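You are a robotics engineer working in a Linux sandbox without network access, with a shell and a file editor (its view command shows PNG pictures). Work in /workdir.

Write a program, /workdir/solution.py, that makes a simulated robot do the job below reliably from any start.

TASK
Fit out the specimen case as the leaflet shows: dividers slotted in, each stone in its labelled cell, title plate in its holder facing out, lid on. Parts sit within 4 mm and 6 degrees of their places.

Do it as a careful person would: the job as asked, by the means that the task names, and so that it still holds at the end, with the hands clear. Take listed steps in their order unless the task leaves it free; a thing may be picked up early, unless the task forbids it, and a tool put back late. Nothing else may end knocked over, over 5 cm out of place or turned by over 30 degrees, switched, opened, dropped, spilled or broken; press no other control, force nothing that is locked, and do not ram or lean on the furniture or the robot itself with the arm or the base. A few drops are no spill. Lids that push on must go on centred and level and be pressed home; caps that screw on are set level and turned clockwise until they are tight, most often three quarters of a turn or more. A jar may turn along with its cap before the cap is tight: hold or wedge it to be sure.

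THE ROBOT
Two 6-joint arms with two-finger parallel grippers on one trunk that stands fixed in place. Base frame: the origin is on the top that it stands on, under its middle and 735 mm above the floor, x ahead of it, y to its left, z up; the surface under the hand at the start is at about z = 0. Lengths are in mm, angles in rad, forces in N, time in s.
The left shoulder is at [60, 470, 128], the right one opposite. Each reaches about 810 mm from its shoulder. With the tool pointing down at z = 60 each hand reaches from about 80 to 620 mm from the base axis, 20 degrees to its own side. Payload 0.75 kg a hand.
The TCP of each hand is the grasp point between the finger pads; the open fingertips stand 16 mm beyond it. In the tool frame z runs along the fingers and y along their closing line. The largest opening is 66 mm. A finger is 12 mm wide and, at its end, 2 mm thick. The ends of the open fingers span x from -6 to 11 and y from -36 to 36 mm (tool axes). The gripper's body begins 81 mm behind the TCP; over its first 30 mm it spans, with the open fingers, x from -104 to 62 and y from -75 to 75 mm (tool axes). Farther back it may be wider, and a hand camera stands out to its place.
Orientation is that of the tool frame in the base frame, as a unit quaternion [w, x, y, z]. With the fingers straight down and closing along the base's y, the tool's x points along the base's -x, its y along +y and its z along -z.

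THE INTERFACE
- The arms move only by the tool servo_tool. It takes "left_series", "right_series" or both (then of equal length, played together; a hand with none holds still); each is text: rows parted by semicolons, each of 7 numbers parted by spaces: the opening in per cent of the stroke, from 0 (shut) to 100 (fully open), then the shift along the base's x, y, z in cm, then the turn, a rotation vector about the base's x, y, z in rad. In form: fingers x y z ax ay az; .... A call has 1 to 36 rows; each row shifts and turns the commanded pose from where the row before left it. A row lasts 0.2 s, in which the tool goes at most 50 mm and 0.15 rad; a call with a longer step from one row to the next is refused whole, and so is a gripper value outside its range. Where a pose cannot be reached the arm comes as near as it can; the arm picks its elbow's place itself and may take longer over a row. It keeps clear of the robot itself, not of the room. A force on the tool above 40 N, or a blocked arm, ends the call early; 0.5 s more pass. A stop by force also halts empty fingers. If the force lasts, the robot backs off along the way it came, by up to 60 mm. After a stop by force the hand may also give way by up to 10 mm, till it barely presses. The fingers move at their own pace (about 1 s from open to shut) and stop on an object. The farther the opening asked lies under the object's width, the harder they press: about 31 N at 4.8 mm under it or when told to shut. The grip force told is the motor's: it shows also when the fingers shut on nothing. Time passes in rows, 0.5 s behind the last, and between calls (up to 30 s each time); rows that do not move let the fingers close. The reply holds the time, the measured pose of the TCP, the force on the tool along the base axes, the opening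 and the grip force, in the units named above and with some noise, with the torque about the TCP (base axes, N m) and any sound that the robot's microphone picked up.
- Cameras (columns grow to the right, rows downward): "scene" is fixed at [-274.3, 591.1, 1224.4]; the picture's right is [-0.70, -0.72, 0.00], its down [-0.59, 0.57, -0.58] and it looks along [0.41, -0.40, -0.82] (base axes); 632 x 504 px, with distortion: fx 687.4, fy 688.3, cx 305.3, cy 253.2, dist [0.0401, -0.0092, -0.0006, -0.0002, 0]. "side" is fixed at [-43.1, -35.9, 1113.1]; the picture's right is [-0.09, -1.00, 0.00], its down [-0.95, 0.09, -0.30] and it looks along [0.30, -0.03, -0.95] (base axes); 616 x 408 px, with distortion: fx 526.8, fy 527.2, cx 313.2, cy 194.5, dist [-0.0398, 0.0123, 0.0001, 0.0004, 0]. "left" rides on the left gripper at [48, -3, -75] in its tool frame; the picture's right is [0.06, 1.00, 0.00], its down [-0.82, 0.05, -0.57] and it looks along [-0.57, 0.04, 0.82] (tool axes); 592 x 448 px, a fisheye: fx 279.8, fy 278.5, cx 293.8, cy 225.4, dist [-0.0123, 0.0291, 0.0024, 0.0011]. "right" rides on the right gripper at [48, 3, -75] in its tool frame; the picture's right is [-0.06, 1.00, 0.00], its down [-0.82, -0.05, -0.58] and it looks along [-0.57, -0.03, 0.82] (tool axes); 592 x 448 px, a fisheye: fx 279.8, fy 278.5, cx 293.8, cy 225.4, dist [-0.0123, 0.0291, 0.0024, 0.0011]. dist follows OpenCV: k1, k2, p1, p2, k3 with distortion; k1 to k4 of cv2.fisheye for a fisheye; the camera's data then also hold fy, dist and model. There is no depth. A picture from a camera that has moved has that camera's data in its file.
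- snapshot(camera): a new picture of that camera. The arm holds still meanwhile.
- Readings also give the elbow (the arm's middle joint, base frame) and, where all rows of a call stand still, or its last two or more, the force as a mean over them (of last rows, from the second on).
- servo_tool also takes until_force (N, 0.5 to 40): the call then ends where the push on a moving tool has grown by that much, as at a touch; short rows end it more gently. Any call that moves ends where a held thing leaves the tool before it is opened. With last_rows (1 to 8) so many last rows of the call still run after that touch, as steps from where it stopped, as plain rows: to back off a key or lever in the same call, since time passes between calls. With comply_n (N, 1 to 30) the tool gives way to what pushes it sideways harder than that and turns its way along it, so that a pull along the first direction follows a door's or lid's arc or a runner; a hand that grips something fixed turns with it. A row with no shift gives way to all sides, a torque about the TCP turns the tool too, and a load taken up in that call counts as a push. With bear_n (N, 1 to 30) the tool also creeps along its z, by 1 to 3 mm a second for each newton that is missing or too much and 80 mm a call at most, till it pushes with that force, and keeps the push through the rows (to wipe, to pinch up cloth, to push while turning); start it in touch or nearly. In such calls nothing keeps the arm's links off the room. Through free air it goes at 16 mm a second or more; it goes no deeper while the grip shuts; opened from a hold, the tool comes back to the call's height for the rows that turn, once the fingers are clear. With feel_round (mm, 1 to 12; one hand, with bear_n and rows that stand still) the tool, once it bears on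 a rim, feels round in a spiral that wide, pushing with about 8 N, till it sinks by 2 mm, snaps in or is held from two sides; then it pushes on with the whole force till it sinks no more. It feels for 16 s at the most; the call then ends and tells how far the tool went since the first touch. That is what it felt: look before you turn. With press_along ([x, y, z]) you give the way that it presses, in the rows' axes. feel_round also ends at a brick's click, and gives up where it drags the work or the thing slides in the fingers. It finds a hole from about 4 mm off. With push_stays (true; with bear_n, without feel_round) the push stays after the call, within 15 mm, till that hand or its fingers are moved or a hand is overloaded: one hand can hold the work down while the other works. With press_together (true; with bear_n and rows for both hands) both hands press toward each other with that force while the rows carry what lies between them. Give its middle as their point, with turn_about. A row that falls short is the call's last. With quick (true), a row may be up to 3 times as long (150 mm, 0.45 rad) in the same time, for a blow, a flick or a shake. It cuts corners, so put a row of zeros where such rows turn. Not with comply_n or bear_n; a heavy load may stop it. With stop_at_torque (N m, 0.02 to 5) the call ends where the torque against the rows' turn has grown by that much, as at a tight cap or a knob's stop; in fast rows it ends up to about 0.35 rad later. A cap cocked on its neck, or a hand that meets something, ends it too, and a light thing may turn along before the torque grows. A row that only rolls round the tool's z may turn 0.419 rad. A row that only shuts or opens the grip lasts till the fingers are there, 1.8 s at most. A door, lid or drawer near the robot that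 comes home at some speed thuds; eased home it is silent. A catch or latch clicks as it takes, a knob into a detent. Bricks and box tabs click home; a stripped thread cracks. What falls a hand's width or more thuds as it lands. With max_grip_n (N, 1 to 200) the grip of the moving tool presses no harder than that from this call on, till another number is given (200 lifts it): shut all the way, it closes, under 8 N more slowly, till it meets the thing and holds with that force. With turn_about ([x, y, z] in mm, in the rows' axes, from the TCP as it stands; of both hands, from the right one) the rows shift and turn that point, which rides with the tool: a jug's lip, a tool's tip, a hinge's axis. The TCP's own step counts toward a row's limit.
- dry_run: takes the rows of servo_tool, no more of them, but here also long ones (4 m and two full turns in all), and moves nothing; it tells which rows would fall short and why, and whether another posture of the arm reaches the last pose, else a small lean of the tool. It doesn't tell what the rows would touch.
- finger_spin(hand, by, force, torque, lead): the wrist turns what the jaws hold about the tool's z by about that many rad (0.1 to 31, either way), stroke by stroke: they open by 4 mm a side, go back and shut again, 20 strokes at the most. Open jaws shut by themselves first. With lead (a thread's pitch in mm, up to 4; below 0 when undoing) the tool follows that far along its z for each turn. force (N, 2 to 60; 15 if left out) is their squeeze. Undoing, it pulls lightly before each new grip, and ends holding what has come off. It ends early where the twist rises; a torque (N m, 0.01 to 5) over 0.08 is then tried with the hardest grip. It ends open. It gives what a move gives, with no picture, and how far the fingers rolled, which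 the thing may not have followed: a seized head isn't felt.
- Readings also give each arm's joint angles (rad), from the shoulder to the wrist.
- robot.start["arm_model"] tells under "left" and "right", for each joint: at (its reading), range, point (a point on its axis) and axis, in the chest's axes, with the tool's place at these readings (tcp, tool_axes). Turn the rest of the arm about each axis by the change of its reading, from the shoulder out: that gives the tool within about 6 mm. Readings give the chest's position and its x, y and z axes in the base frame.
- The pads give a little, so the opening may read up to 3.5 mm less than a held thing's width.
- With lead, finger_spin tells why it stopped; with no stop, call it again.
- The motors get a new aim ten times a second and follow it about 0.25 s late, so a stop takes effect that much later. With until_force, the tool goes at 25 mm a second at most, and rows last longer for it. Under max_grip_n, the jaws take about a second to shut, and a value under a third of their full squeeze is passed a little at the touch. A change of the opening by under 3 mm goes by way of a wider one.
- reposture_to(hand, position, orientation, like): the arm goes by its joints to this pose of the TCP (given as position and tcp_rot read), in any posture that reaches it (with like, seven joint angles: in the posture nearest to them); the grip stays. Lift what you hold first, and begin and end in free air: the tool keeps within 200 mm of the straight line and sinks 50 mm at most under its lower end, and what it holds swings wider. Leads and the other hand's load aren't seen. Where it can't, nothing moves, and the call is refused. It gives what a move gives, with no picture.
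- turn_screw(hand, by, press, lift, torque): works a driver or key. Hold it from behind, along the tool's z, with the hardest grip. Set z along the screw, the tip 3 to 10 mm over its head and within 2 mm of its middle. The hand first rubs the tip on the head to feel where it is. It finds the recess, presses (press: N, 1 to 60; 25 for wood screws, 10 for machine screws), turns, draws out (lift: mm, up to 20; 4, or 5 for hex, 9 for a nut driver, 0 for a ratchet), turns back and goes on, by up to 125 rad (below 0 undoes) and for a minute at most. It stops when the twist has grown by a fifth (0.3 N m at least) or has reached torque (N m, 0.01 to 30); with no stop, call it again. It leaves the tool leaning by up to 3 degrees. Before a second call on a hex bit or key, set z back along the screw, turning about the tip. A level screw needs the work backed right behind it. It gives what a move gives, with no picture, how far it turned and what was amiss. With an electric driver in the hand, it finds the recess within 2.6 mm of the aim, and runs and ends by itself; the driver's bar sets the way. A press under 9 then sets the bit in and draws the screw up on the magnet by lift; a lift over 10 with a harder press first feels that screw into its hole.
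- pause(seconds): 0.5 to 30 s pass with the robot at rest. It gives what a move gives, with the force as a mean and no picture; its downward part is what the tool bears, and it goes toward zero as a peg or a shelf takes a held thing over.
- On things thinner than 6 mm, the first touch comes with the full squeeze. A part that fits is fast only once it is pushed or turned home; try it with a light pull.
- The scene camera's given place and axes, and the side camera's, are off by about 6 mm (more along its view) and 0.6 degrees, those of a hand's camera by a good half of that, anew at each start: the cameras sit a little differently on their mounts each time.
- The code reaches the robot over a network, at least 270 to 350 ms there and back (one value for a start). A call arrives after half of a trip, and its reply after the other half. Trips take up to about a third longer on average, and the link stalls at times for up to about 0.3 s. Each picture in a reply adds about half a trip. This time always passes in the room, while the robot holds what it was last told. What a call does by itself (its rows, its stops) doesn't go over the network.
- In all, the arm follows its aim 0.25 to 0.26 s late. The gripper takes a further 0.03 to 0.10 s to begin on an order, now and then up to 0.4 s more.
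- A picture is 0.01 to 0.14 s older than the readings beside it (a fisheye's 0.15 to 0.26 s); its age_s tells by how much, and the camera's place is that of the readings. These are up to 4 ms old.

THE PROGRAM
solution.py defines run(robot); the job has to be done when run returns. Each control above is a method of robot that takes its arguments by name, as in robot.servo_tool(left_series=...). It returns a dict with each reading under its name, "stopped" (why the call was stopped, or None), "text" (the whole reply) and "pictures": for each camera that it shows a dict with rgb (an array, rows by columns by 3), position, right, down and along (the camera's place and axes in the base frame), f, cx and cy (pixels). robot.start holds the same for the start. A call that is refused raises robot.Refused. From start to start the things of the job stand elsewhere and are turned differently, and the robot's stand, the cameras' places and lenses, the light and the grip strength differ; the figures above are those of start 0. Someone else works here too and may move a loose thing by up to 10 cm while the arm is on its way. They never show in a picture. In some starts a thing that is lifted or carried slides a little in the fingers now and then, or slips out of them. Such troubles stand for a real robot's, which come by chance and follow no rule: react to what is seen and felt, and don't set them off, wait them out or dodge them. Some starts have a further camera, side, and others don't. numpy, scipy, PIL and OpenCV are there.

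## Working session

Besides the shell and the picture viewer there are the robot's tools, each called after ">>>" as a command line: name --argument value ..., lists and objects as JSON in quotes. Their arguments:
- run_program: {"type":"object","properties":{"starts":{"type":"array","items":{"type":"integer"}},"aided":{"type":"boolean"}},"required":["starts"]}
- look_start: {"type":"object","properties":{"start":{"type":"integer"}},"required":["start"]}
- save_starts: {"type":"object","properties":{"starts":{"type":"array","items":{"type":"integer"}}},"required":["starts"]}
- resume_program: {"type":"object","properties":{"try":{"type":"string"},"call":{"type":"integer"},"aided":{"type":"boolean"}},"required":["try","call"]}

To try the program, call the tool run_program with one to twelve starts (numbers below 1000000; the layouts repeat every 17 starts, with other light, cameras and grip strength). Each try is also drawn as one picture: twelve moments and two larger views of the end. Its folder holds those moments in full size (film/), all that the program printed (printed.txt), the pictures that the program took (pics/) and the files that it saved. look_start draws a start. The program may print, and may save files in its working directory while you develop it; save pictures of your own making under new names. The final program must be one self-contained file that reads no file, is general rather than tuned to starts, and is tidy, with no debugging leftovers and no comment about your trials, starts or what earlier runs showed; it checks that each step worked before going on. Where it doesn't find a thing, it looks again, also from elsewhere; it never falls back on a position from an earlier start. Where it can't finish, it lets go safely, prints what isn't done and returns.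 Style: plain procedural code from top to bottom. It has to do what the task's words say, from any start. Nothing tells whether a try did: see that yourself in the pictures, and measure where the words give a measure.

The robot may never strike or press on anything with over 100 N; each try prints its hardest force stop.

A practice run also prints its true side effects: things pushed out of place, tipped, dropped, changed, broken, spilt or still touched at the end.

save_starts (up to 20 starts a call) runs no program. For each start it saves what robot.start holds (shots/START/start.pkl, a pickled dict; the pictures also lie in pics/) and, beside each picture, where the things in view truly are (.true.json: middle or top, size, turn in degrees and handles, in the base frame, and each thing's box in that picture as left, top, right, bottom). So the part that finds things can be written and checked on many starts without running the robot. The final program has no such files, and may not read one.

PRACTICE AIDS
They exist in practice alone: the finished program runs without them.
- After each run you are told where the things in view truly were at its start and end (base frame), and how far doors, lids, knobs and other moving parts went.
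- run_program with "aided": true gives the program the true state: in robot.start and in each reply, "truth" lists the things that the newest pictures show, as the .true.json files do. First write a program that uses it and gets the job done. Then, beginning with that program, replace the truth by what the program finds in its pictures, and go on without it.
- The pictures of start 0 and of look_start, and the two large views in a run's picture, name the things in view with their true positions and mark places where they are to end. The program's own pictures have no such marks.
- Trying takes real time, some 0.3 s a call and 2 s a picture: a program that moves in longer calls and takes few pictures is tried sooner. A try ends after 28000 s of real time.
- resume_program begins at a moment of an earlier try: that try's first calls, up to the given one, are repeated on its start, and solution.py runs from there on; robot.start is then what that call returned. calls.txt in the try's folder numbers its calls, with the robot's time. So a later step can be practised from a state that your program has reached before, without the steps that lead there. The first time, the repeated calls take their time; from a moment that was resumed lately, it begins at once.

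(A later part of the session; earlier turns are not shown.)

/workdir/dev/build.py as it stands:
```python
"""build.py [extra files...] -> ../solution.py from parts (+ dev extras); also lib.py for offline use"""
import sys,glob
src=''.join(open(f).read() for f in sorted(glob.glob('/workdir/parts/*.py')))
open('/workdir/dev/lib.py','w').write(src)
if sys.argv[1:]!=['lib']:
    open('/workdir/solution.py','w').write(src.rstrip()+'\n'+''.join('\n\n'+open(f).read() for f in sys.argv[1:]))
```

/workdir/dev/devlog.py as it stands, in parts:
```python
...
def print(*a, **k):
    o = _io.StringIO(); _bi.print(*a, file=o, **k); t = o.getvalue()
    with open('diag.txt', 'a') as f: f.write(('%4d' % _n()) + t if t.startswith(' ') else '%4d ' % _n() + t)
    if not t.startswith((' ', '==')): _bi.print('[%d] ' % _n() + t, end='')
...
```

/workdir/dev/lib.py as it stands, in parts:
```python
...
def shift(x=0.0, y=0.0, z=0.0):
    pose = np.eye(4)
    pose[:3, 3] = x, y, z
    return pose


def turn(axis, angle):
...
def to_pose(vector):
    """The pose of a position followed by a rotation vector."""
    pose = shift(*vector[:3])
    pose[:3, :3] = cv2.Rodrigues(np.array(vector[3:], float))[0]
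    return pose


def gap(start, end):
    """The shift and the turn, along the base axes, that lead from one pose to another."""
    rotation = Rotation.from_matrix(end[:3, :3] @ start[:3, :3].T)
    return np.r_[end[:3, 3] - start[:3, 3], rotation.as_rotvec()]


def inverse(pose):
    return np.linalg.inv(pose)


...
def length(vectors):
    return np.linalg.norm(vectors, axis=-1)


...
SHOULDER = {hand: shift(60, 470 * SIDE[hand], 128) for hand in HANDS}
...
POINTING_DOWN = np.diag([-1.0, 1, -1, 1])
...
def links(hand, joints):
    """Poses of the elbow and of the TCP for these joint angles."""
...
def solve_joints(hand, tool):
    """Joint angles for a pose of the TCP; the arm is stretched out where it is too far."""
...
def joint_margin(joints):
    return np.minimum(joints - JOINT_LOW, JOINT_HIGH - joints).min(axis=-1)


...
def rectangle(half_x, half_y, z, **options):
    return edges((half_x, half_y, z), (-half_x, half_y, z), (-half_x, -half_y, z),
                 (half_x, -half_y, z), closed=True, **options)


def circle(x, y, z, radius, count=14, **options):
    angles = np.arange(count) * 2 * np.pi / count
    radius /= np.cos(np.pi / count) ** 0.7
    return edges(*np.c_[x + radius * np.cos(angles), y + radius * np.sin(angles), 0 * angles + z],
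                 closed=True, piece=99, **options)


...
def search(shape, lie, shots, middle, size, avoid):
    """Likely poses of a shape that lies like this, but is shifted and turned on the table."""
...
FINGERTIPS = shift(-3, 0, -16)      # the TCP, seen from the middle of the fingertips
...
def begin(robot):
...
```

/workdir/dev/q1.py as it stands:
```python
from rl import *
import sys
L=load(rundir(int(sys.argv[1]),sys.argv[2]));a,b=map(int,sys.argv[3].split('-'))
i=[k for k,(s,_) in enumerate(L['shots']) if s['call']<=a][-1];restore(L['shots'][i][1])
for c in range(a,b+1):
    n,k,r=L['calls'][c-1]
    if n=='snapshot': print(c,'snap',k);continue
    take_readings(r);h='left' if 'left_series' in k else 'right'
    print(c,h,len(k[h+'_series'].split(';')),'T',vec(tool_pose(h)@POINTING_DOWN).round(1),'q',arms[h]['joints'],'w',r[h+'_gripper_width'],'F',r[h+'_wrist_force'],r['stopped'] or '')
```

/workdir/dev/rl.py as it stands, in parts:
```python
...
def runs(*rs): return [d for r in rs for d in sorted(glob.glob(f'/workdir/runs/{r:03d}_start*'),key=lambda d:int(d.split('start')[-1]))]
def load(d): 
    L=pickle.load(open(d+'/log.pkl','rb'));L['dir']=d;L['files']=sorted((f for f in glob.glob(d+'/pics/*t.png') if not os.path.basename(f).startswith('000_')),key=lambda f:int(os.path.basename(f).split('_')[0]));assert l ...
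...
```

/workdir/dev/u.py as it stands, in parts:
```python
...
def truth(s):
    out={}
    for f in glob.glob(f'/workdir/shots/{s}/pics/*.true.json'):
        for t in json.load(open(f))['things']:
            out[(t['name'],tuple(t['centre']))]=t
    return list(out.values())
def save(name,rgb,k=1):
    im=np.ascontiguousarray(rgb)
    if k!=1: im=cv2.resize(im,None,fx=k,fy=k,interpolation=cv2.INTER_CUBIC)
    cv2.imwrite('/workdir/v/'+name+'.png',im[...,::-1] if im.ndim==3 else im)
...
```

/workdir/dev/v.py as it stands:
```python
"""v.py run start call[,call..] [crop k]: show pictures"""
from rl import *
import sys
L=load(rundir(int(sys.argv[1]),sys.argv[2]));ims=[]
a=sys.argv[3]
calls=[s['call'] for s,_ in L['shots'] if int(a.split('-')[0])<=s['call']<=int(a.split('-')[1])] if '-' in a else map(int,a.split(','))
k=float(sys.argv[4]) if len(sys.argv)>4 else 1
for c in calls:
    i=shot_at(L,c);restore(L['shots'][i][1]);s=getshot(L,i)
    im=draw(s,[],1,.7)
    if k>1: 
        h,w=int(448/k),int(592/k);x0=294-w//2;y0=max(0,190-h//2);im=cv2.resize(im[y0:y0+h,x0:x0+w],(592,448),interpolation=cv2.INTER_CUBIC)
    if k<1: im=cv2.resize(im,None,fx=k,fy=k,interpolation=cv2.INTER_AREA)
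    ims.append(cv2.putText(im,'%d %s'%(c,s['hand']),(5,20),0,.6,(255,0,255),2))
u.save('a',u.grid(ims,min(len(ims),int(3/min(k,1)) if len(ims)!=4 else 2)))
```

```bash
cd /workdir/dev && export OMP_NUM_THREADS=1; cat > q3.py <<'E'
from rl import *
import re,collections
rows=[];cnt=collections.Counter()
for d in runs(13):
    for T,dd,op,t in pickle.load(open(d+'/probe.pkl','rb')):
        m=re.search(r'\(row (\d+): ([^;]*); short by ([\d.]+) mm and ([\d.]+)',t)
        if not m: cnt['ok']+=1; rows.append((shift(*(-6*34*dd))@T,op,'ok'));continue
        n=int(m.group(1));cnt[m.group(2)]+=1
        if n<3: cnt['early']+=1;continue
        rows.append((shift(*(-(6*(n-2)-float(m.group(3)))*dd))@T,op,m.group(2)))
print(cnt)
pickle.dump(rows,open('probe.pkl','wb'))
B=[r for r in rows if 'body' in r[2]]
T=np.array([r[0] for r in B]);q=solve_joints('right',T);r=length(T[:,:2,3]-[60,-470])
vert=T[:,2,2]<-.999
low=vert&(T[:,2,3]<40)
for i in np.flatnonzero(low)[np.argsort(q[low,5])][::3]: print(q[i].round(2),r[i].round(),T[i,2,3].round(),B[i][1])
E
python q3.py
```

```text
Counter({"the arm would meet the robot's body": 835, 'ok': 63, "the arm can't take that pose from this posture": 2, 'early': 1})
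[ 1.53 -0.4   2.74  0.02  0.84 -2.73] 146.0 19.0 75
[ 1.47 -0.39  2.72  0.03  0.85 -2.62] 153.0 22.0 75
[ 0.56 -0.4   2.71 -0.    0.83 -2.55] 161.0 26.0 100
[ 0.58 -0.43  2.7  -0.    0.87 -2.52] 160.0 33.0 75
[ 1.52 -0.39  2.73 -0.    0.8  -2.47] 157.0 19.0 75
[ 1.24 -0.43  2.68 -0.    0.9  -2.39] 163.0 39.0 0
[ 0.63 -0.35  2.67 -0.    0.82 -2.34] 172.0 26.0 75
[-0.28 -0.3   2.67 -0.    0.77 -2.25] 179.0 18.0 0
[ 1.64 -0.37  2.67 -0.03  0.83 -2.08] 173.0 29.0 100
[ 0.95 -0.36  2.65 -0.    0.85 -2.03] 176.0 32.0 75
[ 1.56 -0.3   2.69 -0.    0.76 -1.95] 174.0 14.0 0
[ 0.5  -0.36  2.64 -0.    0.86 -1.93] 179.0 36.0 0
[ 0.09 -0.4   2.66 -0.    0.88 -1.89] 169.0 37.0 0
[ 0.52 -0.28  2.67 -0.    0.75 -1.83] 180.0 14.0 100
[-0.03 -0.36  2.69 -0.    0.82 -1.82] 169.0 25.0 75
[ 1.6  -0.38  2.63 -0.01  0.93 -1.76] 169.0 40.0 75
[ 1.03 -0.3   2.7  -0.    0.74 -1.73] 172.0 12.0 75
[ 1.23 -0.36  2.68 -0.    0.82 -1.6 ] 169.0 25.0 75
[ 0.96 -0.37  2.66 -0.    0.86 -1.52] 173.0 33.0 0
[ 1.29 -0.37  2.68 -0.    0.83 -1.45] 170.0 28.0 100
[ 0.81 -0.35  2.64 -0.    0.84 -1.42] 179.0 31.0 0
[ 1.59 -0.4   2.66 -0.    0.88 -1.37] 169.0 37.0 75
[ 1.31 -0.4   2.68 -0.    0.87 -1.33] 167.0 34.0 75
[-0.34 -0.25  2.66 -0.    0.73 -1.28] 183.0 10.0 100
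[ 0.64 -0.31  2.64 -0.    0.81 -1.21] 183.0 25.0 0
[ 0.94 -0.29  2.66 -0.    0.77 -1.16] 180.0 17.0 100
[-0.32 -0.32  2.64 -0.    0.82 -1.14] 182.0 27.0 0
[ 0.64 -0.28  2.67  0.06  0.73 -1.11] 184.0 14.0 0
[ 1.2  -0.42  2.68 -0.    0.88 -1.  ] 163.0 35.0 0
[ 1.33 -0.36  2.69 -0.    0.82 -0.94] 168.0 25.0 100
[-0.26 -0.29  2.69 -0.    0.74 -0.88] 175.0 11.0 0
[ 1.04 -0.38  2.7  -0.    0.82 -0.79] 164.0 25.0 75
[ 0.14 -0.34  2.68 -0.    0.81 -0.74] 173.0 23.0 0
[ 1.26 -0.44  2.69 -0.03  0.87 -0.66] 163.0 37.0 100
[-0.41 -0.38  2.7  -0.    0.82 -0.6 ] 163.0 24.0 100
[-0.63 -0.34  2.71 -0.01  0.79 -0.49] 163.0 16.0 100
[-0.35 -0.48  2.74 -0.    0.88 -0.38] 146.0 30.0 100
[-0.61 -0.42  2.73 -0.    0.83 -0.34] 153.0 24.0 100
[ 0.97 -0.5   2.78 -0.    0.86 -0.25] 136.0 24.0 75
[-0.07 -0.5   2.77 -0.01  0.87 -0.08] 138.0 26.0 75
[ 1.49 -0.49  2.78  0.    0.85 -0.04] 139.0 24.0 0
[-0.52 -0.51  2.77  0.    0.88  0.02] 137.0 29.0 0
[ 1.21 -0.42  2.79  0.    0.77  0.09] 143.0 12.0 0
[ 0.73 -0.38  2.75  0.    0.77  0.27] 153.0 14.0 100
[ 1.44 -0.47  2.75  0.    0.86  0.3 ] 145.0 27.0 100
[ 0.75 -0.37  2.73  0.    0.77  0.4 ] 158.0 15.0 75
[ 0.39 -0.45  2.73  0.    0.86  0.44] 152.0 29.0 100
[ 0.92 -0.37  2.7   0.    0.81  0.47] 165.0 23.0 0
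[ 0.94 -0.35  2.71 -0.03  0.79  0.49] 163.0 17.0 100
[-0.03 -0.33  2.71  0.    0.77  0.53] 167.0 16.0 100
[-0.61 -0.44  2.68  0.02  0.92  0.58] 156.0 38.0 75
[ 1.02 -0.31  2.68  0.    0.77  0.67] 174.0 17.0 0
[-0.51 -0.35  2.67  0.    0.82  0.69] 172.0 26.0 0
[ 0.39 -0.35  2.68  0.    0.81  0.73] 171.0 24.0 0
[-0.66 -0.36  2.66 -0.01  0.85  0.76] 173.0 31.0 75
[-0.22 -0.28  2.67  0.    0.76  0.92] 180.0 15.0 75
[-0.04 -0.33  2.66  0.    0.81  0.95] 178.0 25.0 0
[-0.47 -0.29  2.64  0.    0.8   1.  ] 185.0 23.0 75
[ 0.02 -0.29  2.7   0.    0.74  1.1 ] 173.0 11.0 0
[-0.08 -0.35  2.67  0.    0.83  1.25] 173.0 27.0 0
[ 0.25 -0.38  2.64  0.    0.87  1.35] 176.0 37.0 0
[ 0.44 -0.34  2.64  0.    0.85  1.44] 180.0 32.0 0
[ 1.68 -0.36  2.65  0.    0.85  1.48] 176.0 32.0 0
[ 1.63 -0.38  2.65 -0.    0.88  1.53] 174.0 37.0 0
[ 0.16 -0.38  2.66  0.    0.86  1.55] 172.0 34.0 100
[ 0.96 -0.3   2.68 -0.01  0.76  1.62] 177.0 16.0 0
[ 0.05 -0.32  2.68  0.    0.78  1.74] 174.0 19.0 100
[ 1.5  -0.39  2.68  0.    0.86  1.77] 167.0 32.0 75
[-0.21 -0.33  2.65  0.    0.82  1.86] 180.0 27.0 0
[ 0.07 -0.34  2.68  0.    0.81  1.95] 172.0 24.0 100
[ 0.18 -0.37  2.65  0.    0.86  1.98] 174.0 34.0 0
[ 1.52 -0.33  2.66  0.    0.81  2.1 ] 177.0 24.0 75
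[ 0.11 -0.28  2.69  0.    0.73  2.19] 176.0 11.0 0
[-0.54 -0.32  2.68  0.    0.78  2.34] 175.0 19.0 0
[ 1.13 -0.39  2.7  -0.01  0.85  2.42] 160.0 27.0 100
[ 1.65 -0.32  2.7   0.    0.76  2.44] 170.0 15.0 75
[-0.1  -0.36  2.73 -0.05  0.75  2.54] 165.0 16.0 100
[-0.59 -0.35  2.73  0.    0.75  2.65] 160.0 12.0 75
```

```bash
cd /workdir/dev && export OMP_NUM_THREADS=1; cat > q4.py <<'E'
from rl import *
rows=pickle.load(open('probe.pkl','rb'))
B=[r for r in rows if 'body' in r[2]];OK=[r for r in rows if r[2]=='ok']
T=np.array([r[0] for r in B]);q=solve_joints('right',T);keep=joint_margin(q)>-.05;T=T[keep];q=q[keep];op=np.array([r[1] for r in B])[keep]
print(len(T))
def local(T,q): return turn('z',-q[:,0])@inverse(SHOULDER['right'])@T
def seg(p,a,b):
    d=b-a;t=np.clip(((p-a)*d).sum(-1)/(d*d).sum(-1),0,1);return length(p-a-t[...,None]*d)
def dist(x,T,q,det=False):
    S=x[6:].reshape(-1,4);S=np.vstack([S,S*[1,-1,1,1]]);Tl=local(T,q)
    P=S[:,:3]@Tl[:,:3,:3].transpose(0,2,1)+Tl[:,None,:3,3]
    d1=seg(P,np.array([x[2],0,-128.]),np.array([x[2],0,x[1]]))-x[0]-S[:,3]
    up=(turn('y',q[:,1])@[x[4],0,300,1])[:,None,:3];lo=(turn('y',q[:,1])@[x[4],0,x[5],1])[:,None,:3]
    d2=seg(P,lo,up)-x[3]-S[:,3]
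    D=np.c_[d1,d2]
    return (D.min(1),D.argmin(1)) if det else D.min(1)
rng=np.random.default_rng(0);best=None
for K in (1,2,3):
  best=None
  for tr in range(25):
    x0=np.r_[60,0,0,35,0,0,np.c_[rng.uniform(-70,50,K),rng.uniform(0,80,K),rng.uniform(-160,-60,K),np.full(K,25)].ravel()]
    r=least_squares(lambda x:np.r_[dist(x,T,q),.02*(x-x0)],x0,loss='soft_l1',f_scale=4,max_nfev=60)
    if best is None or r.cost<best.cost: best=r
  e,w=dist(best.x,T,q,True);print(K,best.cost,best.x[:6].round(),best.x[6:].reshape(-1,4).round(),'resid',np.percentile(e,[0,1,5,50,95,99,100]).round(1),np.bincount(w))
E
python q4.py
```

```text
831
1 11139.592648149906 [ 73. -83.  22.  54. -24.  30.] [[  0.  33. -54.  58.]] resid [-15.3 -13.   -9.7  -0.   13.7  27.2  59.7] [382 389  33  27]
2 4167.200773472864 [ 92. -99. 150.   7. 166.  92.] [[   4.   -4.  -98.   -8.]
 [   1.   -0. -197.   63.]] resid [-16.5  -6.2  -2.6  -0.8   9.7  19.7  32.6] [ 46   8  54   8   0 360   0 355]
3 2581.9810811515363 [  49. -129.  143.   56.  159.  114.] [[   0.    0. -200.   34.]
 [  -4.    6. -146.  -11.]
 [   4.    0.  -95.   62.]] resid [-16.3  -6.   -1.4  -0.7   6.4  13.8  22.9] [  0   0  44   0   0  42 356   0  14 366   0   9]
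```

```bash
cd /workdir/dev && export OMP_NUM_THREADS=1; cat > q5.py <<'E'
exec(open('q4.py').read().split('rng=')[0])
im=np.full((900,1500,3),255,np.uint8)
def plot(k,x,y,c,xr,yr,name):
    x0,y0=(k%3)*500,(k//3)*450
    col=cv2.applyColorMap(np.uint8(255*(c-c.min())/np.ptp(c))[None],cv2.COLORMAP_JET)[0][:,::-1]
    for a,b,cc in zip(x,y,col): cv2.circle(im,(int(x0+20+460*(a-xr[0])/(xr[1]-xr[0])),int(y0+430-400*(b-yr[0])/(yr[1]-yr[0]))),2,cc.tolist(),-1)
    cv2.putText(im,name+' x%s y%s c(%.1f,%.1f)'%(xr,yr,c.min(),c.max()),(x0+10,y0+15),0,.42,(0,0,0));cv2.rectangle(im,(x0+20,y0+30),(x0+480,y0+430),(0,0,0))
Tl=local(T,q)
plot(0,q[:,4],q[:,2],np.abs(np.sin(q[:,5])),(0,2.2),(2,3),'q3 vs q5 | sin q6')
plot(1,q[:,4],q[:,2],q[:,1],(0,2.2),(2,3),'q3 vs q5 | q2')
for k,zz in ((2,-100),(3,-50),(4,0)):
    P=(Tl@[0,0,zz,1]);plot(k,P[:,0],P[:,2],np.abs(np.sin(q[:,5])),(50,250),(-130,150),'tool z=%d in shoulder frame'%zz)
P=(Tl@[0,0,-100,1]);plot(5,q[:,5],P[:,0],P[:,2],(-3,3),(80,220),'r(-100) vs q6 | z')
u.save('a',im)
E
python q5.py
```

```text
831
```

View /workdir/v/a.png

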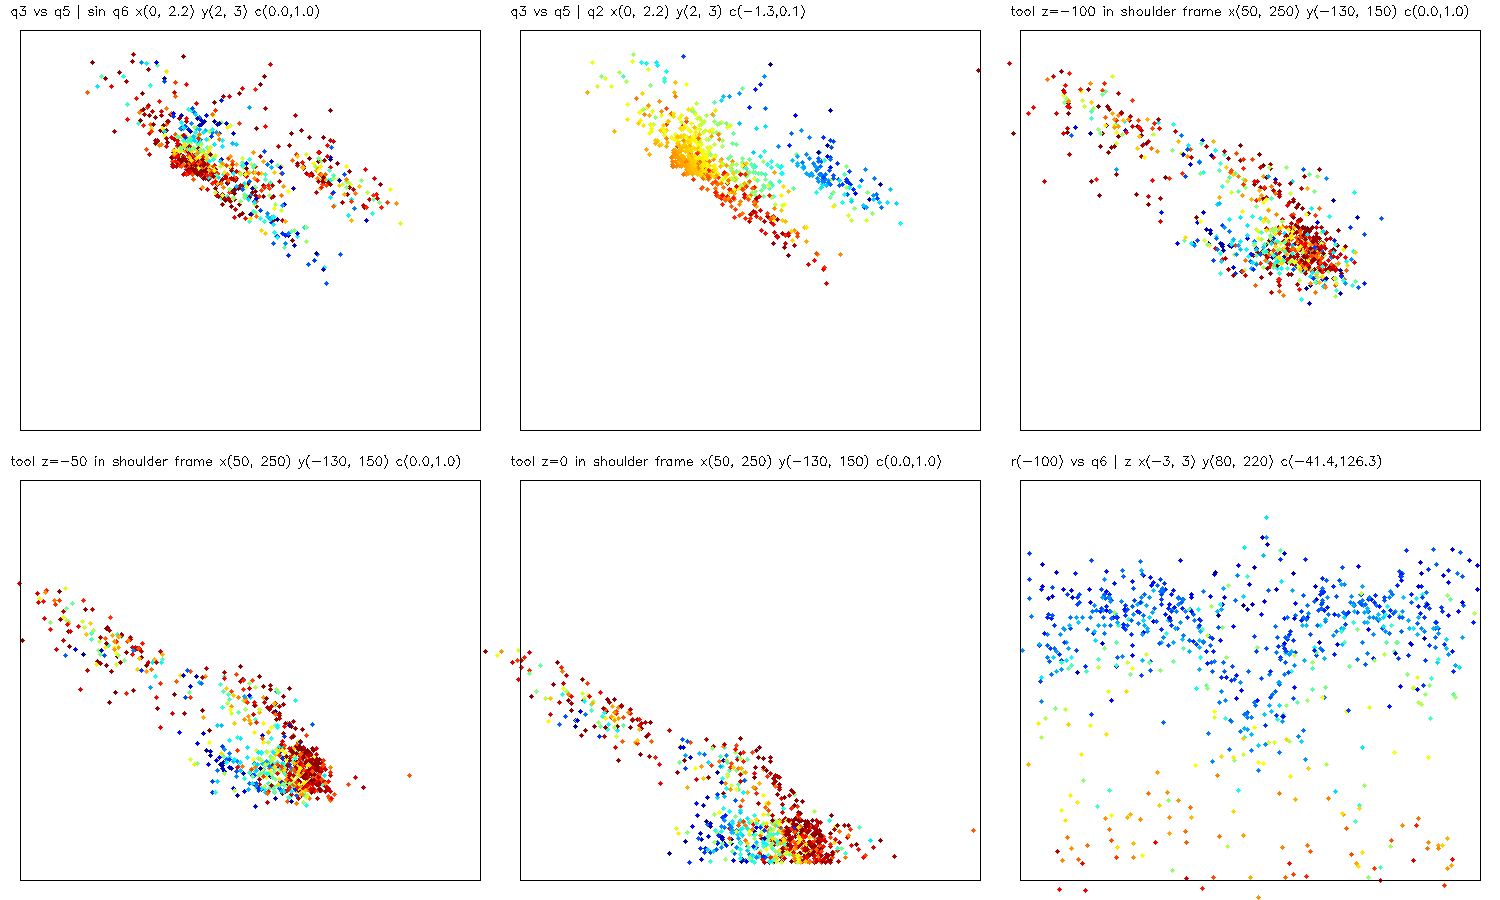

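```bash
cd /workdir/dev && export OMP_NUM_THREADS=1; cat > q6.py <<'E'
exec(open('q4.py').read().split('rng=')[0])
Tl=local(T,q)
def dist(x,K,det=False):
    S=x[:4*K].reshape(-1,4);S=np.vstack([S,S*[1,-1,1,1]]);O=x[4*K:].reshape(-1,3)
    P=S[:,:3]@Tl[:,:3,:3].transpose(0,2,1)+Tl[:,None,:3,3]
    D=(length(P[:,:,None]-np.c_[O[:,0],0*O[:,0],O[:,1]])-S[:,None,3]-O[:,2]).reshape(len(P),-1)
    return (D.min(1),D.argmin(1)) if det else D.min(1)
rng=np.random.default_rng(0)
for H,O in (([(0,70,-100,30),(48,0,-80,20),(-85,0,-110,25),(0,25,-10,10)],[(0,0,70)]),
            ([(0,70,-100,30),(48,0,-80,20),(-85,0,-110,25),(0,25,-10,10)],[(0,0,70),(0,-80,70)]),
            ([(0,70,-100,30),(48,0,-80,20),(-85,0,-110,25),(0,25,-10,10),(0,0,-180,40)],[(0,0,70),(0,-80,70),(-30,80,40)])):
  best=None;K=len(H)
  for tr in range(12):
    x0=np.r_[np.ravel(H),np.ravel(O)];x1=x0+rng.normal(size=len(x0))*12
    r=least_squares(lambda x:np.r_[dist(x,K),.1*(x-x0)],x1,loss='soft_l1',f_scale=4,max_nfev=60)
    if best is None or r.cost<best.cost: best=r
  e,w=dist(best.x,K,True);print(K,best.cost,best.x[:4*K].reshape(-1,4).round(),best.x[4*K:].reshape(-1,3).round(),'resid',np.percentile(e,[0,1,5,25,50,75,95,99,100]).round(1),np.bincount(w,minlength=2*K*len(O)).reshape(2,K,-1).sum(0))
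for i in np.argsort(-e)[:15]: print(q[i],e[i].round(),op[i],Tl[i,:3,3].round())
E
python q6.py
```

```text
831
4 10165.676120511245 [[  -0.   36.  -52.   50.]
 [  33.   46.    1.    2.]
 [  -8.   -7. -153.   87.]
 [  -0.   30.   23.   -9.]] [[ 12. -90.  89.]] resid [-25.1 -15.  -10.   -4.3   0.1   4.2  11.8  20.9  30.7] [[638]
 [125]
 [ 36]
 [ 32]]
4 7778.294239054283 [[  -1.   34.  -33.   30.]
 [   1.   33.  -86.   48.]
 [ -56.   30. -130.   23.]
 [  34.   32.   17.  -15.]] [[-34. -16.  74.]
 [ 49. -75.  65.]] resid [-16.4 -11.8  -8.8  -3.7  -0.1   4.1   8.8  13.4  19.1] [[ 47 365]
 [ 15 326]
 [  1  10]
 [  5  62]]
5 6930.060059316183 [[ -11.   41.  -46.   36.]
 [  19.   45.  -69.   35.]
 [ -60.   28. -126.   30.]
 [   9.   37.  -17.   28.]
 [  63.   -6. -102.   10.]] [[  76.  -50.   22.]
 [  16. -106.   91.]
 [ -43.  -41.   84.]] resid [-15.7 -11.9  -8.4  -3.4   0.1   3.3   8.5  13.4  18.6] [[129 149  24]
 [188  45   9]
 [ 15   0   0]
 [ 73 134  48]
 [ 14   3   0]]
[ 1.02 -0.07  2.42 -0.02  1.41  0.18] 19.0 75 [136.  -4. -70.]
[ 0.33 -0.11  2.76 -1.07  0.78 -0.41] 18.0 0 [ 176. -123. -117.]
[-0.29 -0.32  2.69 -0.18  0.62  1.96] 17.0 100 [ 204.  -21. -107.]
[ 0.5  -0.08  2.4  -0.06  1.45 -0.07] 17.0 0 [138. -11. -62.]
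[ 0.92 -0.14  2.63 -0.55  0.83  2.22] 16.0 75 [ 182.  -78. -116.]
[ 0.48 -0.04  2.37  0.19  1.47  0.22] 15.0 100 [147.  37. -60.]
[-0.57 -0.33  2.75 -0.01  0.45 -1.3 ] 14.0 100 [ 213.   -1. -113.]
[ 0.06 -0.16  2.71 -0.86  0.76  2.2 ] 14.0 75 [ 186. -104. -114.]
[-0.78 -0.1   2.64  0.79  0.98 -2.43] 13.0 0 [ 165.  117. -102.]
[ 0.46 -0.16  2.41  0.3   1.46  0.4 ] 13.0 100 [144.  59. -45.]
[-0.29 -0.31  2.47 -0.3   1.37  2.58] 13.0 100 [144. -58. -41.]
[ 2.16 -0.13  2.66 -0.7   0.81  2.24] 13.0 75 [ 182.  -93. -117.]
[-0.02 -0.28  2.67 -0.71  1.02  2.24] 13.0 75 [ 157. -111.  -79.]
[ 0.41 -0.48  2.52 -0.05  1.66 -0.09] 11.0 0 [ 76. -10. -12.]
[ 0.53 -0.36  2.52  0.13  1.25  1.95] 11.0 0 [146.  25. -56.]
```

```bash
cd /workdir/dev && export OMP_NUM_THREADS=1; cat > q7.py <<'E'
exec(open('q4.py').read().split('rng=')[0])
Tl=inverse(shift(60,-470,0))@T
def dist(x,K,det=False,Tl=Tl):
    S=x[:4*K].reshape(-1,4);S=np.vstack([S,S*[1,-1,1,1]]);O=x[4*K:].reshape(-1,5)
    P=S[:,:3]@Tl[:,:3,:3].transpose(0,2,1)+Tl[:,None,:3,3]
    D=[]
    for cx,a,b,h,r in O:
        out=np.abs(P-[cx,0,0])-[a,b,h]
        D.append(length(np.maximum(out,0))+np.minimum(out.max(-1),0)-r-S[:,3])
    D=np.concatenate(D,1)
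    return (D.min(1),D.argmin(1)) if det else D.min(1)
rng=np.random.default_rng(0)
for H,O in (([(0,60,-70,30),(48,0,-80,20),(-85,0,-110,25),(0,35,5,10)],[(0,50,50,100,30)]),
            ([(0,60,-70,30),(48,0,-80,20),(-85,0,-110,25),(0,35,5,10)],[(0,30,30,130,30),(0,70,70,50,20)]),
            ([(0,60,-70,30),(48,0,-80,20),(-85,0,-110,25),(0,35,5,10),(0,45,-30,15),(0,70,-110,25)],[(0,30,30,130,30),(0,70,70,50,20)])):
  best=None;K=len(H)
  for tr in range(10):
    x0=np.r_[np.ravel(H),np.ravel(O)];x1=x0+rng.normal(size=len(x0))*12
    r=least_squares(lambda x:np.r_[dist(x,K),.1*(x-x0)],x1,loss='soft_l1',f_scale=4,max_nfev=60)
    if best is None or r.cost<best.cost: best=r
  e,w=dist(best.x,K,True);print(K,best.cost,best.x[:4*K].reshape(-1,4).round(),best.x[4*K:].reshape(-1,5).round(),'resid',np.percentile(e,[0,1,5,25,50,75,95,99,100]).round(1),np.bincount(w,minlength=2*K*len(O)).reshape(-1,2,K).sum(1))
E
python q7.py
```

```text
831
4 8766.518812023682 [[  16.   49.  -62.   37.]
 [  11.   41.  -13.   26.]
 [ -71.  -36. -128.   26.]
 [ -16.   51.  -34.   27.]] [[-14.  33.  15.  40.  78.]] resid [-22.9 -16.7  -8.2  -3.2   0.    3.1  11.7  23.8  36. ] [[303 242  15 271]]
4 7195.398127645041 [[  -4.   36.  -78.   34.]
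 [  28.  -59.  -39.   -5.]
 [  -9.   -0. -143.   69.]
 [  -0.   36.  -27.   18.]] [[  1.  13.   8. 155.  25.]
 [-23.  48.  20.  37.  95.]] resid [-20.3 -13.2  -8.3  -3.2   0.    3.    9.6  16.   25.7] [[  9   7   4  33]
 [179 179  22 398]]
6 6208.179641392589 [[  25.   57.  -40.   18.]
 [  44.  -35.  -42.    0.]
 [ -85.   24. -122.   25.]
 [   3.   35.  -12.   31.]
 [ -22.   57.  -39.   18.]
 [   0.   36. -103.   59.]] [[  5.  35.  28.  48.  57.]
 [-18.  12.  78.  68.  19.]] resid [-21.8 -14.7  -7.3  -1.9   0.    2.    7.7  24.5  36.5] [[181  25   7 258 157  70]
 [ 47   3   2  26  34  21]]
```

```bash
cd /workdir/dev && export OMP_NUM_THREADS=1; cat > q8.py <<'E'
exec(open('q4.py').read().split('rng=')[0])
Tl=local(T,q);tip=(Tl@[3,0,16,1])[:,:3]+[0,0,128]
inward=np.arcsin(-Tl[:,0,2]);sidew=np.arcsin(Tl[:,1,2]);r=length(tip[:,:2])
low=(tip[:,2]<35)&(np.abs(sidew)<.25)
for lo,hi in ((-.7,-.3),(-.3,-.05),(-.05,.05),(.05,.3),(.3,.5),(.5,.75)):
  for a,b in ((0,.35),(.35,.8),(.8,2.2),(2.2,3.2)):
    m=low&(inward>=lo)&(inward<hi)&(np.abs(q[:,5])>=a)&(np.abs(q[:,5])<b)
    if m.any(): print('inward',lo,hi,'|q6|',a,b,'n',m.sum(),np.sort(r[m])[::1+m.sum()//10].round())
import glob,json
for k in range(17):
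    s=[(t['name'],t['middle']) for t in u.truth(k) if 'middle' in t] if isinstance(u.truth(k),list) else [(n,t['middle']) for n,t in u.truth(k).items()]
    print(k,[(n[:4],round(np.hypot(m[0]-60,abs(m[1])-470))) for n,m in s if np.hypot(m[0]-60,abs(m[1])-470)<185])
E
python q8.py; sed -n 1,30p u.py
```

```text
831
inward -0.7 -0.3 |q6| 0 0.35 n 2 [156. 167.]
inward -0.7 -0.3 |q6| 0.35 0.8 n 5 [161. 162. 166. 204. 208.]
inward -0.7 -0.3 |q6| 0.8 2.2 n 2 [196. 204.]
inward -0.7 -0.3 |q6| 2.2 3.2 n 1 [194.]
inward -0.3 -0.05 |q6| 0 0.35 n 3 [142. 153. 157.]
inward -0.3 -0.05 |q6| 0.35 0.8 n 10 [139. 154. 164. 184. 192.]
inward -0.3 -0.05 |q6| 0.8 2.2 n 32 [174. 178. 182. 185. 188. 191. 194. 201.]
inward -0.3 -0.05 |q6| 2.2 3.2 n 7 [172. 175. 180. 186. 190. 194. 198.]
inward -0.05 0.05 |q6| 0 0.35 n 33 [124. 130. 134. 135. 138. 141. 147. 150. 160.]
inward -0.05 0.05 |q6| 0.35 0.8 n 54 [137. 147. 153. 156. 157. 161. 164. 169. 171.]
inward -0.05 0.05 |q6| 0.8 2.2 n 152 [161. 168. 170. 172. 174. 175. 177. 179. 180. 183.]
inward -0.05 0.05 |q6| 2.2 3.2 n 47 [148. 156. 161. 163. 165. 167. 170. 172. 174. 181.]
inward 0.05 0.3 |q6| 0 0.35 n 6 [118. 120. 138. 142. 145. 161.]
inward 0.05 0.3 |q6| 0.35 0.8 n 15 [124. 139. 142. 147. 149. 159. 160. 168.]
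inward 0.05 0.3 |q6| 0.8 2.2 n 46 [141. 158. 159. 162. 163. 165. 167. 168. 173. 180.]
inward 0.05 0.3 |q6| 2.2 3.2 n 15 [140. 148. 152. 159. 163. 165. 168. 180.]
inward 0.3 0.5 |q6| 0 0.35 n 7 [120. 121. 123. 124. 131. 134. 143.]
inward 0.3 0.5 |q6| 0.35 0.8 n 1 [140.]
inward 0.3 0.5 |q6| 0.8 2.2 n 2 [159. 160.]
inward 0.3 0.5 |q6| 2.2 3.2 n 7 [134. 137. 142. 146. 156. 159. 162.]
inward 0.5 0.75 |q6| 0 0.35 n 6 [103. 110. 117. 128. 133. 140.]
inward 0.5 0.75 |q6| 2.2 3.2 n 4 [126. 134. 137. 144.]
0 []
1 []
2 []
3 []
4 []
5 []
6 []
7 []
8 []
9 []
10 []
11 []
12 []
13 []
14 []
15 []
16 []
import pickle, json, numpy as np, cv2, glob, os
def load(s): return pickle.load(open(f'/workdir/shots/{s}/start.pkl','rb'))
def truth(s):
    out={}
    for f in glob.glob(f'/workdir/shots/{s}/pics/*.true.json'):
        for t in json.load(open(f))['things']:
            out[(t['name'],tuple(t['centre']))]=t
    return list(out.values())
def save(name,rgb,k=1):
    im=np.ascontiguousarray(rgb)
    if k!=1: im=cv2.resize(im,None,fx=k,fy=k,interpolation=cv2.INTER_CUBIC)
    cv2.imwrite('/workdir/v/'+name+'.png',im[...,::-1] if im.ndim==3 else im)
def grid(ims,n):
    h=max(i.shape[0] for i in ims);w=max(i.shape[1] for i in ims)
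    rows=(len(ims)+n-1)//n
    o=np.zeros((rows*h,n*w,3),np.uint8)
    for k,i in enumerate(ims):
        if i.ndim==2:i=np.dstack([i]*3)
        o[k//n*h:k//n*h+i.shape[0],k%n*w:k%n*w+i.shape[1]]=i
    return o
```

```bash
cd /workdir/dev && export OMP_NUM_THREADS=1; python - <<'E'
import u,numpy as np
for k in range(17):
    print(k,[(t['name'][:4],round(np.hypot(t['centre'][0]-60,abs(t['centre'][1])-470)),round(np.arctan2(470-abs(t['centre'][1]),t['centre'][0]-60),1)) for t in u.truth(k) if np.hypot(t['centre'][0]-60,abs(t['centre'][1])-470)<185])
E
python q1.py 12 12 210-220;  python q1.py 12 12 384-394; python v.py 12 12 212-226
```

```text
0 [('rose', 137, np.float64(1.2))]
1 [('rose', 167, np.float64(1.4))]
2 [('sulp', 175, np.float64(0.2)), ('rose', 145, np.float64(0.8))]
3 [('pyri', 149, np.float64(0.1)), ('foss', 178, np.float64(0.5)), ('soda', 168, np.float64(0.9))]
4 []
5 [('mala', 160, np.float64(1.5))]
6 [('rose', 160, np.float64(1.1))]
7 [('pyri', 176, np.float64(0.7))]
8 []
9 [('foss', 153, np.float64(0.8))]
10 [('pyri', 180, np.float64(0.8))]
11 [('obsi', 141, np.float64(0.9))]
12 [('amet', 124, np.float64(0.2)), ('pyri', 127, np.float64(0.9)), ('jasp', 181, np.float64(0.6))]
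13 [('jasp', 158, np.float64(0.8))]
14 []
15 []
16 [('pyri', 144, np.float64(0.9)), ('sulp', 155, np.float64(0.3))]
210 right 9 T [405.9 -11.5  88.    0.4 -10.2   0.2] q [ 0.97  0.78  0.84 -0.13  1.44  1.01] w 17.0 F [9.3, 11.4, -0.3] 
211 snap {'camera': 'left'}
212 right 19 T [ 190.5 -436.1   92.4   -2.9   11.    29.8] q [ 0.31 -0.52  2.54 -0.03  1.34 -0.16] w 52.1 F [-0.4, 1.4, 0.4] 
213 snap {'camera': 'right'}
214 right 7 T [ 190.5 -436.3   92.4   -2.9   11.    29.8] q [ 0.31 -0.52  2.54 -0.03  1.34 -0.16] w 53.0 F [-0.4, 2.4, 0.1] 
215 right 11 T [ 190.5 -436.3   92.4   -2.9   11.    29.8] q [ 0.31 -0.52  2.54 -0.03  1.34 -0.16] w 53.0 F [-0.8, 1.8, -0.1] 
216 right 9 T [ 190.5 -436.3   92.3   -2.9   11.    29.8] q [ 0.31 -0.52  2.54 -0.03  1.34 -0.16] w 53.0 F [-0.3, 1.6, 0.5] 
217 right 9 T [ 190.5 -436.3   92.3   -2.9   11.2   29.8] q [ 0.31 -0.52  2.54 -0.03  1.34 -0.16] w 53.0 F [-1.1, 1.9, 0.7] 
218 right 9 T [ 190.4 -436.3   92.3   -2.9   11.2   29.8] q [ 0.31 -0.52  2.54 -0.03  1.34 -0.16] w 53.0 F [-1.0, 1.4, -0.9] 
219 right 4 T [ 190.4 -436.3   92.3   -2.8   11.2   29.8] q [ 0.31 -0.52  2.54 -0.03  1.34 -0.17] w 0.0 F [-0.3, 1.1, -0.1] 
220 right 4 T [ 190.5 -436.6   92.3   -2.9   11.2   29.8] q [ 0.31 -0.52  2.54 -0.03  1.34 -0.16] w 42.2 F [-0.4, 0.7, -0.2] 
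384 right 15 T [ 155.5 -401.4  130.4    5.9   11.3  -59.6] q [ 0.27 -0.8   2.55  0.21  1.47  1.32] w 66.0 F [-1.0, 1.6, -1.9] 
385 snap {'camera': 'right'}
386 right 27 T [ 145.5 -367.6   92.4   -7.1    8.8   74.9] q [ 0.97 -0.55  2.56 -0.06  1.33 -0.29] w 47.0 F [2.0, 1.3, 2.6] 
387 snap {'camera': 'right'}
388 right 7 T [ 146.5 -368.5   88.8   -6.8   10.5   64.1] q [ 0.92 -0.51  2.55 -0.03  1.33 -0.15] w 48.0 F [4.8, 1.4, -1.3] 
389 right 11 T [ 146.  -365.9   21.5   -6.7   10.2   66.1] q [ 0.94 -0.32  2.68 -0.04  1.   -0.15] w 48.0 F [-0.7, -2.6, 3.0] 
390 right 4 T [ 145.9 -366.1   21.4   -6.8   10.3   66. ] q [ 0.94 -0.32  2.68 -0.04  1.   -0.15] w 26.2 F [-1.8, -3.0, -0.8] 
391 right 11 T [ 145.9 -366.4   95.4   -6.7   10.2   65. ] q [ 0.94 -0.53  2.53 -0.03  1.36 -0.16] w 26.4 F [1.6, 3.9, -1.5] 
392 right 19 T [170.2 -10.8  97.8  -9.9   8.7  95.6] q [ 1.36  0.58  1.17 -0.05  1.61 -0.28] w 26.4 F [1.5, 1.4, -1.3] 
393 right 11 T [170.4  -9.6  22.3  -9.7   8.6  95.9] q [ 1.36  0.66  1.28 -0.05  1.41 -0.27] w 26.4 F [1.8, 5.2, 0.0] 
394 right 4 T [170.4  -9.4  22.2  -9.7   8.6  95.9] q [ 1.36  0.66  1.28 -0.05  1.41 -0.27] w 42.5 F [0.1, 0.7, 1.0] 
```

View /workdir/v/a.png

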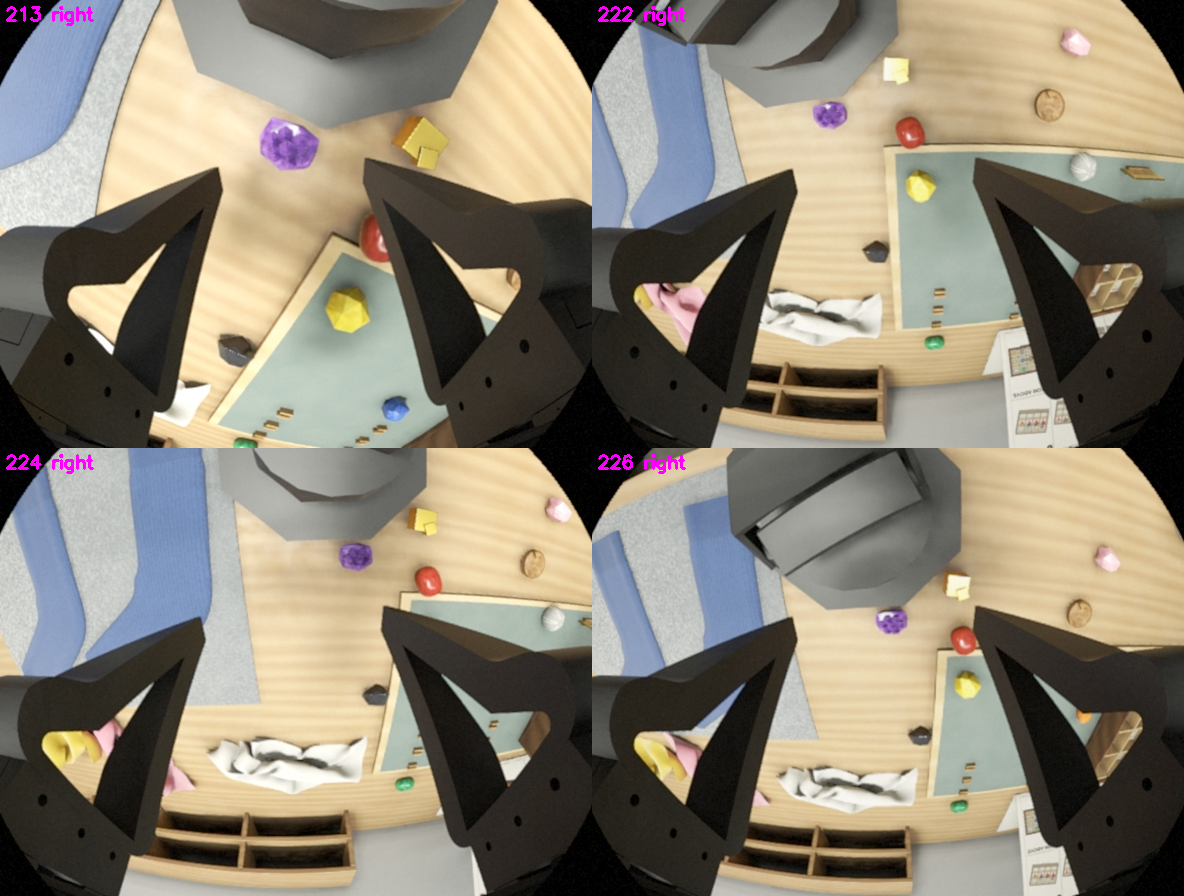

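```bash
cd /workdir/dev && export OMP_NUM_THREADS=1; cat g6.py | head -30; cat > q9.py <<'E'
from rl import *
import re
R=pickle.load(open('recal.pkl','rb'));print(type(R),list(R)[:14] if isinstance(R,dict) else len(R))
E
python q9.py
```

```text
from rl import *
import sys
res={}
for d in runs(11)+runs(7):
    L=load(d);ns=16 if '007' in d else 20;restore(L['shots'][0][1]);things.clear()
    S=[getshot(L,i) for i in range(ns+16)];t=time.time()
    card,f=find_card(S[:ns]);card=learn_errors(f+S[ns:],card)
    print(d[-11:],None if card is None else vec(card),round(time.time()-t,1),*[np.abs(arms[h]['errors']/ERROR_SIZE).max().round(1) for h in HANDS]);res[d]=(card,{h:arms[h]['errors'] for h in HANDS})
pickle.dump(res,open('recal.pkl','wb'))
<class 'dict'> ['/workdir/runs/011_start3', '/workdir/runs/011_start9', '/workdir/runs/011_start10', '/workdir/runs/007_start0', '/workdir/runs/007_start1', '/workdir/runs/007_start2', '/workdir/runs/007_start3', '/workdir/runs/007_start4', '/workdir/runs/007_start5', '/workdir/runs/007_start6', '/workdir/runs/007_start7', '/workdir/runs/007_start8']
```

```bash
cd /workdir/dev && export OMP_NUM_THREADS=1; cat > q9.py <<'E'
from rl import *
import re
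R=pickle.load(open('recal.pkl','rb'))
Ts=[];Tt=[];ops=[];st=[]
for d in runs(13):
    err=R[d.replace('013','007')][1]['right'];print(err[:12]*np.repeat([1000,1000,1,1000],3))
    for T,dd,op,t in pickle.load(open(d+'/probe.pkl','rb')):
        m=re.search(r'\(row (\d+): ([^;]*); short by ([\d.]+) mm and ([\d.]+)',t)
        if not m or int(m.group(1))<3 or 'body' not in m.group(2): continue
        T=shift(*(-(6*(int(m.group(1))-2)-float(m.group(3)))*dd))@T;q=solve_joints('right',T)
        if joint_margin(q)<-.05: continue
        Ts.append(T);Tt.append(links('right',q+err[:6])[1]);ops.append(op);st.append(int(d[-1]))
Ts,Tt,ops,st=map(np.array,(Ts,Tt,ops,st))
def dist(x,K,Tl,det=False):
    S=x[:4*K].reshape(-1,4);S=np.vstack([S,S*[1,-1,1,1]]);O=x[4*K:].reshape(-1,3)
    P=S[:,:3]@Tl[:,:3,:3].transpose(0,2,1)+Tl[:,None,:3,3]
    D=(length(P[:,:,None]-np.c_[O[:,0],0*O[:,0],O[:,1]])-S[:,None,3]-O[:,2]).reshape(len(P),-1)
    return (D.min(1),D.argmin(1)) if det else D.min(1)
rng=np.random.default_rng(0)
H,O=[(0,70,-100,30),(48,0,-80,20),(-85,0,-110,25),(0,25,-10,10),(0,35,-40,20)],[(0,0,70),(0,-80,70),(-30,80,40)]
for nm,T in (('nominal',Ts),('true',Tt)):
 for rot in (0,1):
  q=solve_joints('right',T);Tl=turn('z',-q[:,0]*rot)@inverse(SHOULDER['right'])@T
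  best=None;K=len(H)
  for tr in range(8):
    x0=np.r_[np.ravel(H),np.ravel(O)];x1=x0+rng.normal(size=len(x0))*12
    r=least_squares(lambda x:np.r_[dist(x,K,Tl),.1*(x-x0)],x1,loss='soft_l1',f_scale=4,max_nfev=60)
    if best is None or r.cost<best.cost: best=r
  e,w=dist(best.x,K,Tl,True);print(nm,rot,round(best.cost),'resid',np.percentile(e,[0,1,5,25,50,75,95,99,100]).round(1),'by start',[e[st==s].mean().round(1) for s in (0,1)],'by op',[e[ops==s].mean().round(1) for s in (0,75,100)])
print(best.x[:4*K].reshape(-1,4).round(),best.x[4*K:].reshape(-1,3).round())
E
python q9.py
```

```text
[-3.26  5.47 -2.44 -1.58 -8.38  2.23 -0.1  -0.49 -0.98  0.78 -5.65 -0.4 ]
[ 5.97  4.57 -2.99 -3.2  -6.15 41.93 -0.28 -0.73 -0.79  1.   -5.31 -0.05]
nominal 0 8237 resid [-17.4 -14.1  -9.1  -3.5  -0.1   3.7   9.4  20.   26.6] by start [np.float64(-0.0), np.float64(0.3)] by op [np.float64(0.7), np.float64(-0.2), np.float64(-0.1)]
nominal 1 7447 resid [-15.5 -11.9  -8.7  -3.6  -0.    4.    8.4  11.6  19. ] by start [np.float64(-0.2), np.float64(0.2)] by op [np.float64(0.5), np.float64(-0.2), np.float64(-0.2)]
true 0 7565 resid [-18.4 -14.5  -9.3  -3.    0.1   3.    9.4  15.9  25. ] by start [np.float64(-0.1), np.float64(0.1)] by op [np.float64(0.4), np.float64(-0.1), np.float64(-0.2)]
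true 1 6796 resid [-15.5 -11.2  -8.2  -3.5  -0.1   3.3   8.   13.2  17.3] by start [np.float64(-0.2), np.float64(0.2)] by op [np.float64(0.6), np.float64(-0.1), np.float64(-0.3)]
[[  15.   45.  -71.   27.]
 [ -30.   60.  -56.    3.]
 [  -9.   -0. -145.   75.]
 [  33.   32.   12.  -13.]
 [  -0.   35.  -29.   26.]] [[-42. -39.  94.]
 [ 52. -74.  64.]
 [-39.  74.  23.]]
```

```bash
cd /workdir/dev && export OMP_NUM_THREADS=1; cat > x4.py <<'E'
import pickle,re
def run(robot):
    begin(robot)
    hand='right'
    w,x,y,z=robot.start[hand+'_tcp_rot']
    T0=to_pose(np.r_[robot.start[hand+'_position'],Rotation.from_quat([x,y,z,w]).as_rotvec()])
    out=[]
    def probe(az,zz,tilt,roll,side=0):
        d=np.array([np.cos(az),np.sin(az),0]);r0=215
        T=shift(*(SHOULDER[hand][:3,3]*[1,1,0]+d*r0+(0,0,zz)))@turn('z',az)@turn('y',tilt)@turn('x',side)@turn('z',roll)@POINTING_DOWN@FINGERTIPS
        M=shift(*(SHOULDER[hand][:3,3]*[1,1,0]+d*300+(0,0,130)))@turn('z',az)@POINTING_DOWN
        steps=[gap(T0,M),gap(M,T)]+[np.r_[-4*d,0,0,0]]*34
        rows='; '.join(' '.join('%.5f'%v for v in (60,*s[:3]/10,*s[3:])) for s in steps)
        t=robot.dry_run(right_series=rows)['text']
        m=re.search(r'\(row (\d+): ([^;]*); short by ([\d.]+) mm and ([\d.]+)',t)
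        r=r0-4*34 if not m else 999 if int(m.group(1))<3 else r0-(4*(int(m.group(1))-2)-float(m.group(3)))
        out.append((az,zz,tilt,roll,side,r,t));return r
    f=open('table.txt','w')
    tilts=(0,.15,.3,.45,.6,.75,.9)
    for az in (.22,.9):
        f.write('az %s rows z, cols tilt\n'%az)
        for zz in (3,8,15,25,40,55,70,90,110,130): f.write('%4d '%zz+' '.join('%4d'%probe(az,zz,t,0) for t in tilts)+'\n')
        f.write('rows roll\n')
        for roll in (-2.85,-1.57,-.6,-.3,-.15,.15,.3,.6,1.57,2.85): f.write('%4.1f '%roll+' '.join('%4d'%probe(az,6,t,roll) for t in tilts)+'\n')
        f.write('rows side\n')
        for side in (-.6,-.3,.3,.6): f.write('%4.1f '%side+' '.join('%4d'%probe(az,12,t,0,side) for t in tilts)+'\n')
    f.write('rows az\n')
    for az in np.arange(-.4,1.8,.2): f.write('%4.1f '%az+' '.join('%4d'%probe(az,6,t,0) for t in tilts)+'\n')
    f.close()
    pickle.dump(out,open('probe.pkl','wb'))
E
python build.py x4.py
```

```text
(no output)
```

>>> run_program --starts '[12]'

```text
start 12: the program ran to its end; ended at 131 s after 413 calls; force stops 0; side effects: none; picture: runs/014_start12/film.png
truly, at the start (base frame, mm): specimen case middle [397.0, 50.0, 35.0], turned -90.0 degrees; short divider middle [520.0, -250.0, 22.0], turned -90.0 degrees; short divider middle [480.0, -250.0, 22.0], turned -90.0 degrees; short divider middle [440.0, -250.0, 22.0], turned -90.0 degrees; long divider middle [250.0, 345.0, 22.0], turned -90.0 degrees; long divider middle [305.0, 345.0, 22.0], turned -90.0 degrees; amethyst cluster middle [181.0, -443.0, 14.0], turned -93.0 degrees; pyrite cube middle [140.0, -372.0, 13.0], turned -6.0 degrees; malachite pebble middle [582.0, -319.0, 11.0], turned -85.0 degrees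; quartz crystal middle [167.0, 100.0, 10.0], turned 50.0 degrees; jasper pebble middle [204.0, -361.0, 16.0], turned 21.0 degrees; fossil ammonite middle [171.0, -201.0, 8.0], turned -56.0 degrees; sodalite stone middle [378.0, -210.0, 22.0], turned -168.0 degrees; sulphur lump middle [263.0, -353.0, 22.0], turned 58.0 degrees; obsidian stone middle [359.0, -408.0, 11.0], turned -85.0 degrees; rose quartz middle [95.0, -175.0, 13.0], turned -122.0 degrees
truly, at the end (base frame, mm): specimen case middle [397.0, 50.0, 35.0], turned -90.0 degrees; short divider middle [520.0, -250.0, 22.0], turned -90.0 degrees; short divider middle [480.0, -250.0, 22.0], turned -90.0 degrees; short divider middle [440.0, -250.0, 22.0], turned -90.0 degrees; long divider middle [250.0, 345.0, 22.0], turned -90.0 degrees; long divider middle [305.0, 345.0, 22.0], turned -90.0 degrees; amethyst cluster middle [181.0, -443.0, 14.0], turned -93.0 degrees; pyrite cube middle [140.0, -372.0, 13.0], turned -6.0 degrees; malachite pebble middle [582.0, -319.0, 11.0], turned -85.0 degrees; quartz crystal middle [167.0, 100.0, 10.0], turned 50.0 degrees; jasper pebble middle [204.0, -361.0, 16.0], turned 21.0 degrees; fossil ammonite middle [171.0, -201.0, 8.0], turned -56.0 degrees; sodalite stone middle [378.0, -210.0, 22.0], turned -168.0 degrees; sulphur lump middle [263.0, -353.0, 22.0], turned 58.0 degrees; obsidian stone middle [359.0, -408.0, 11.0], turned -85.0 degrees; rose quartz middle [95.0, -175.0, 13.0], turned -122.0 degrees
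```

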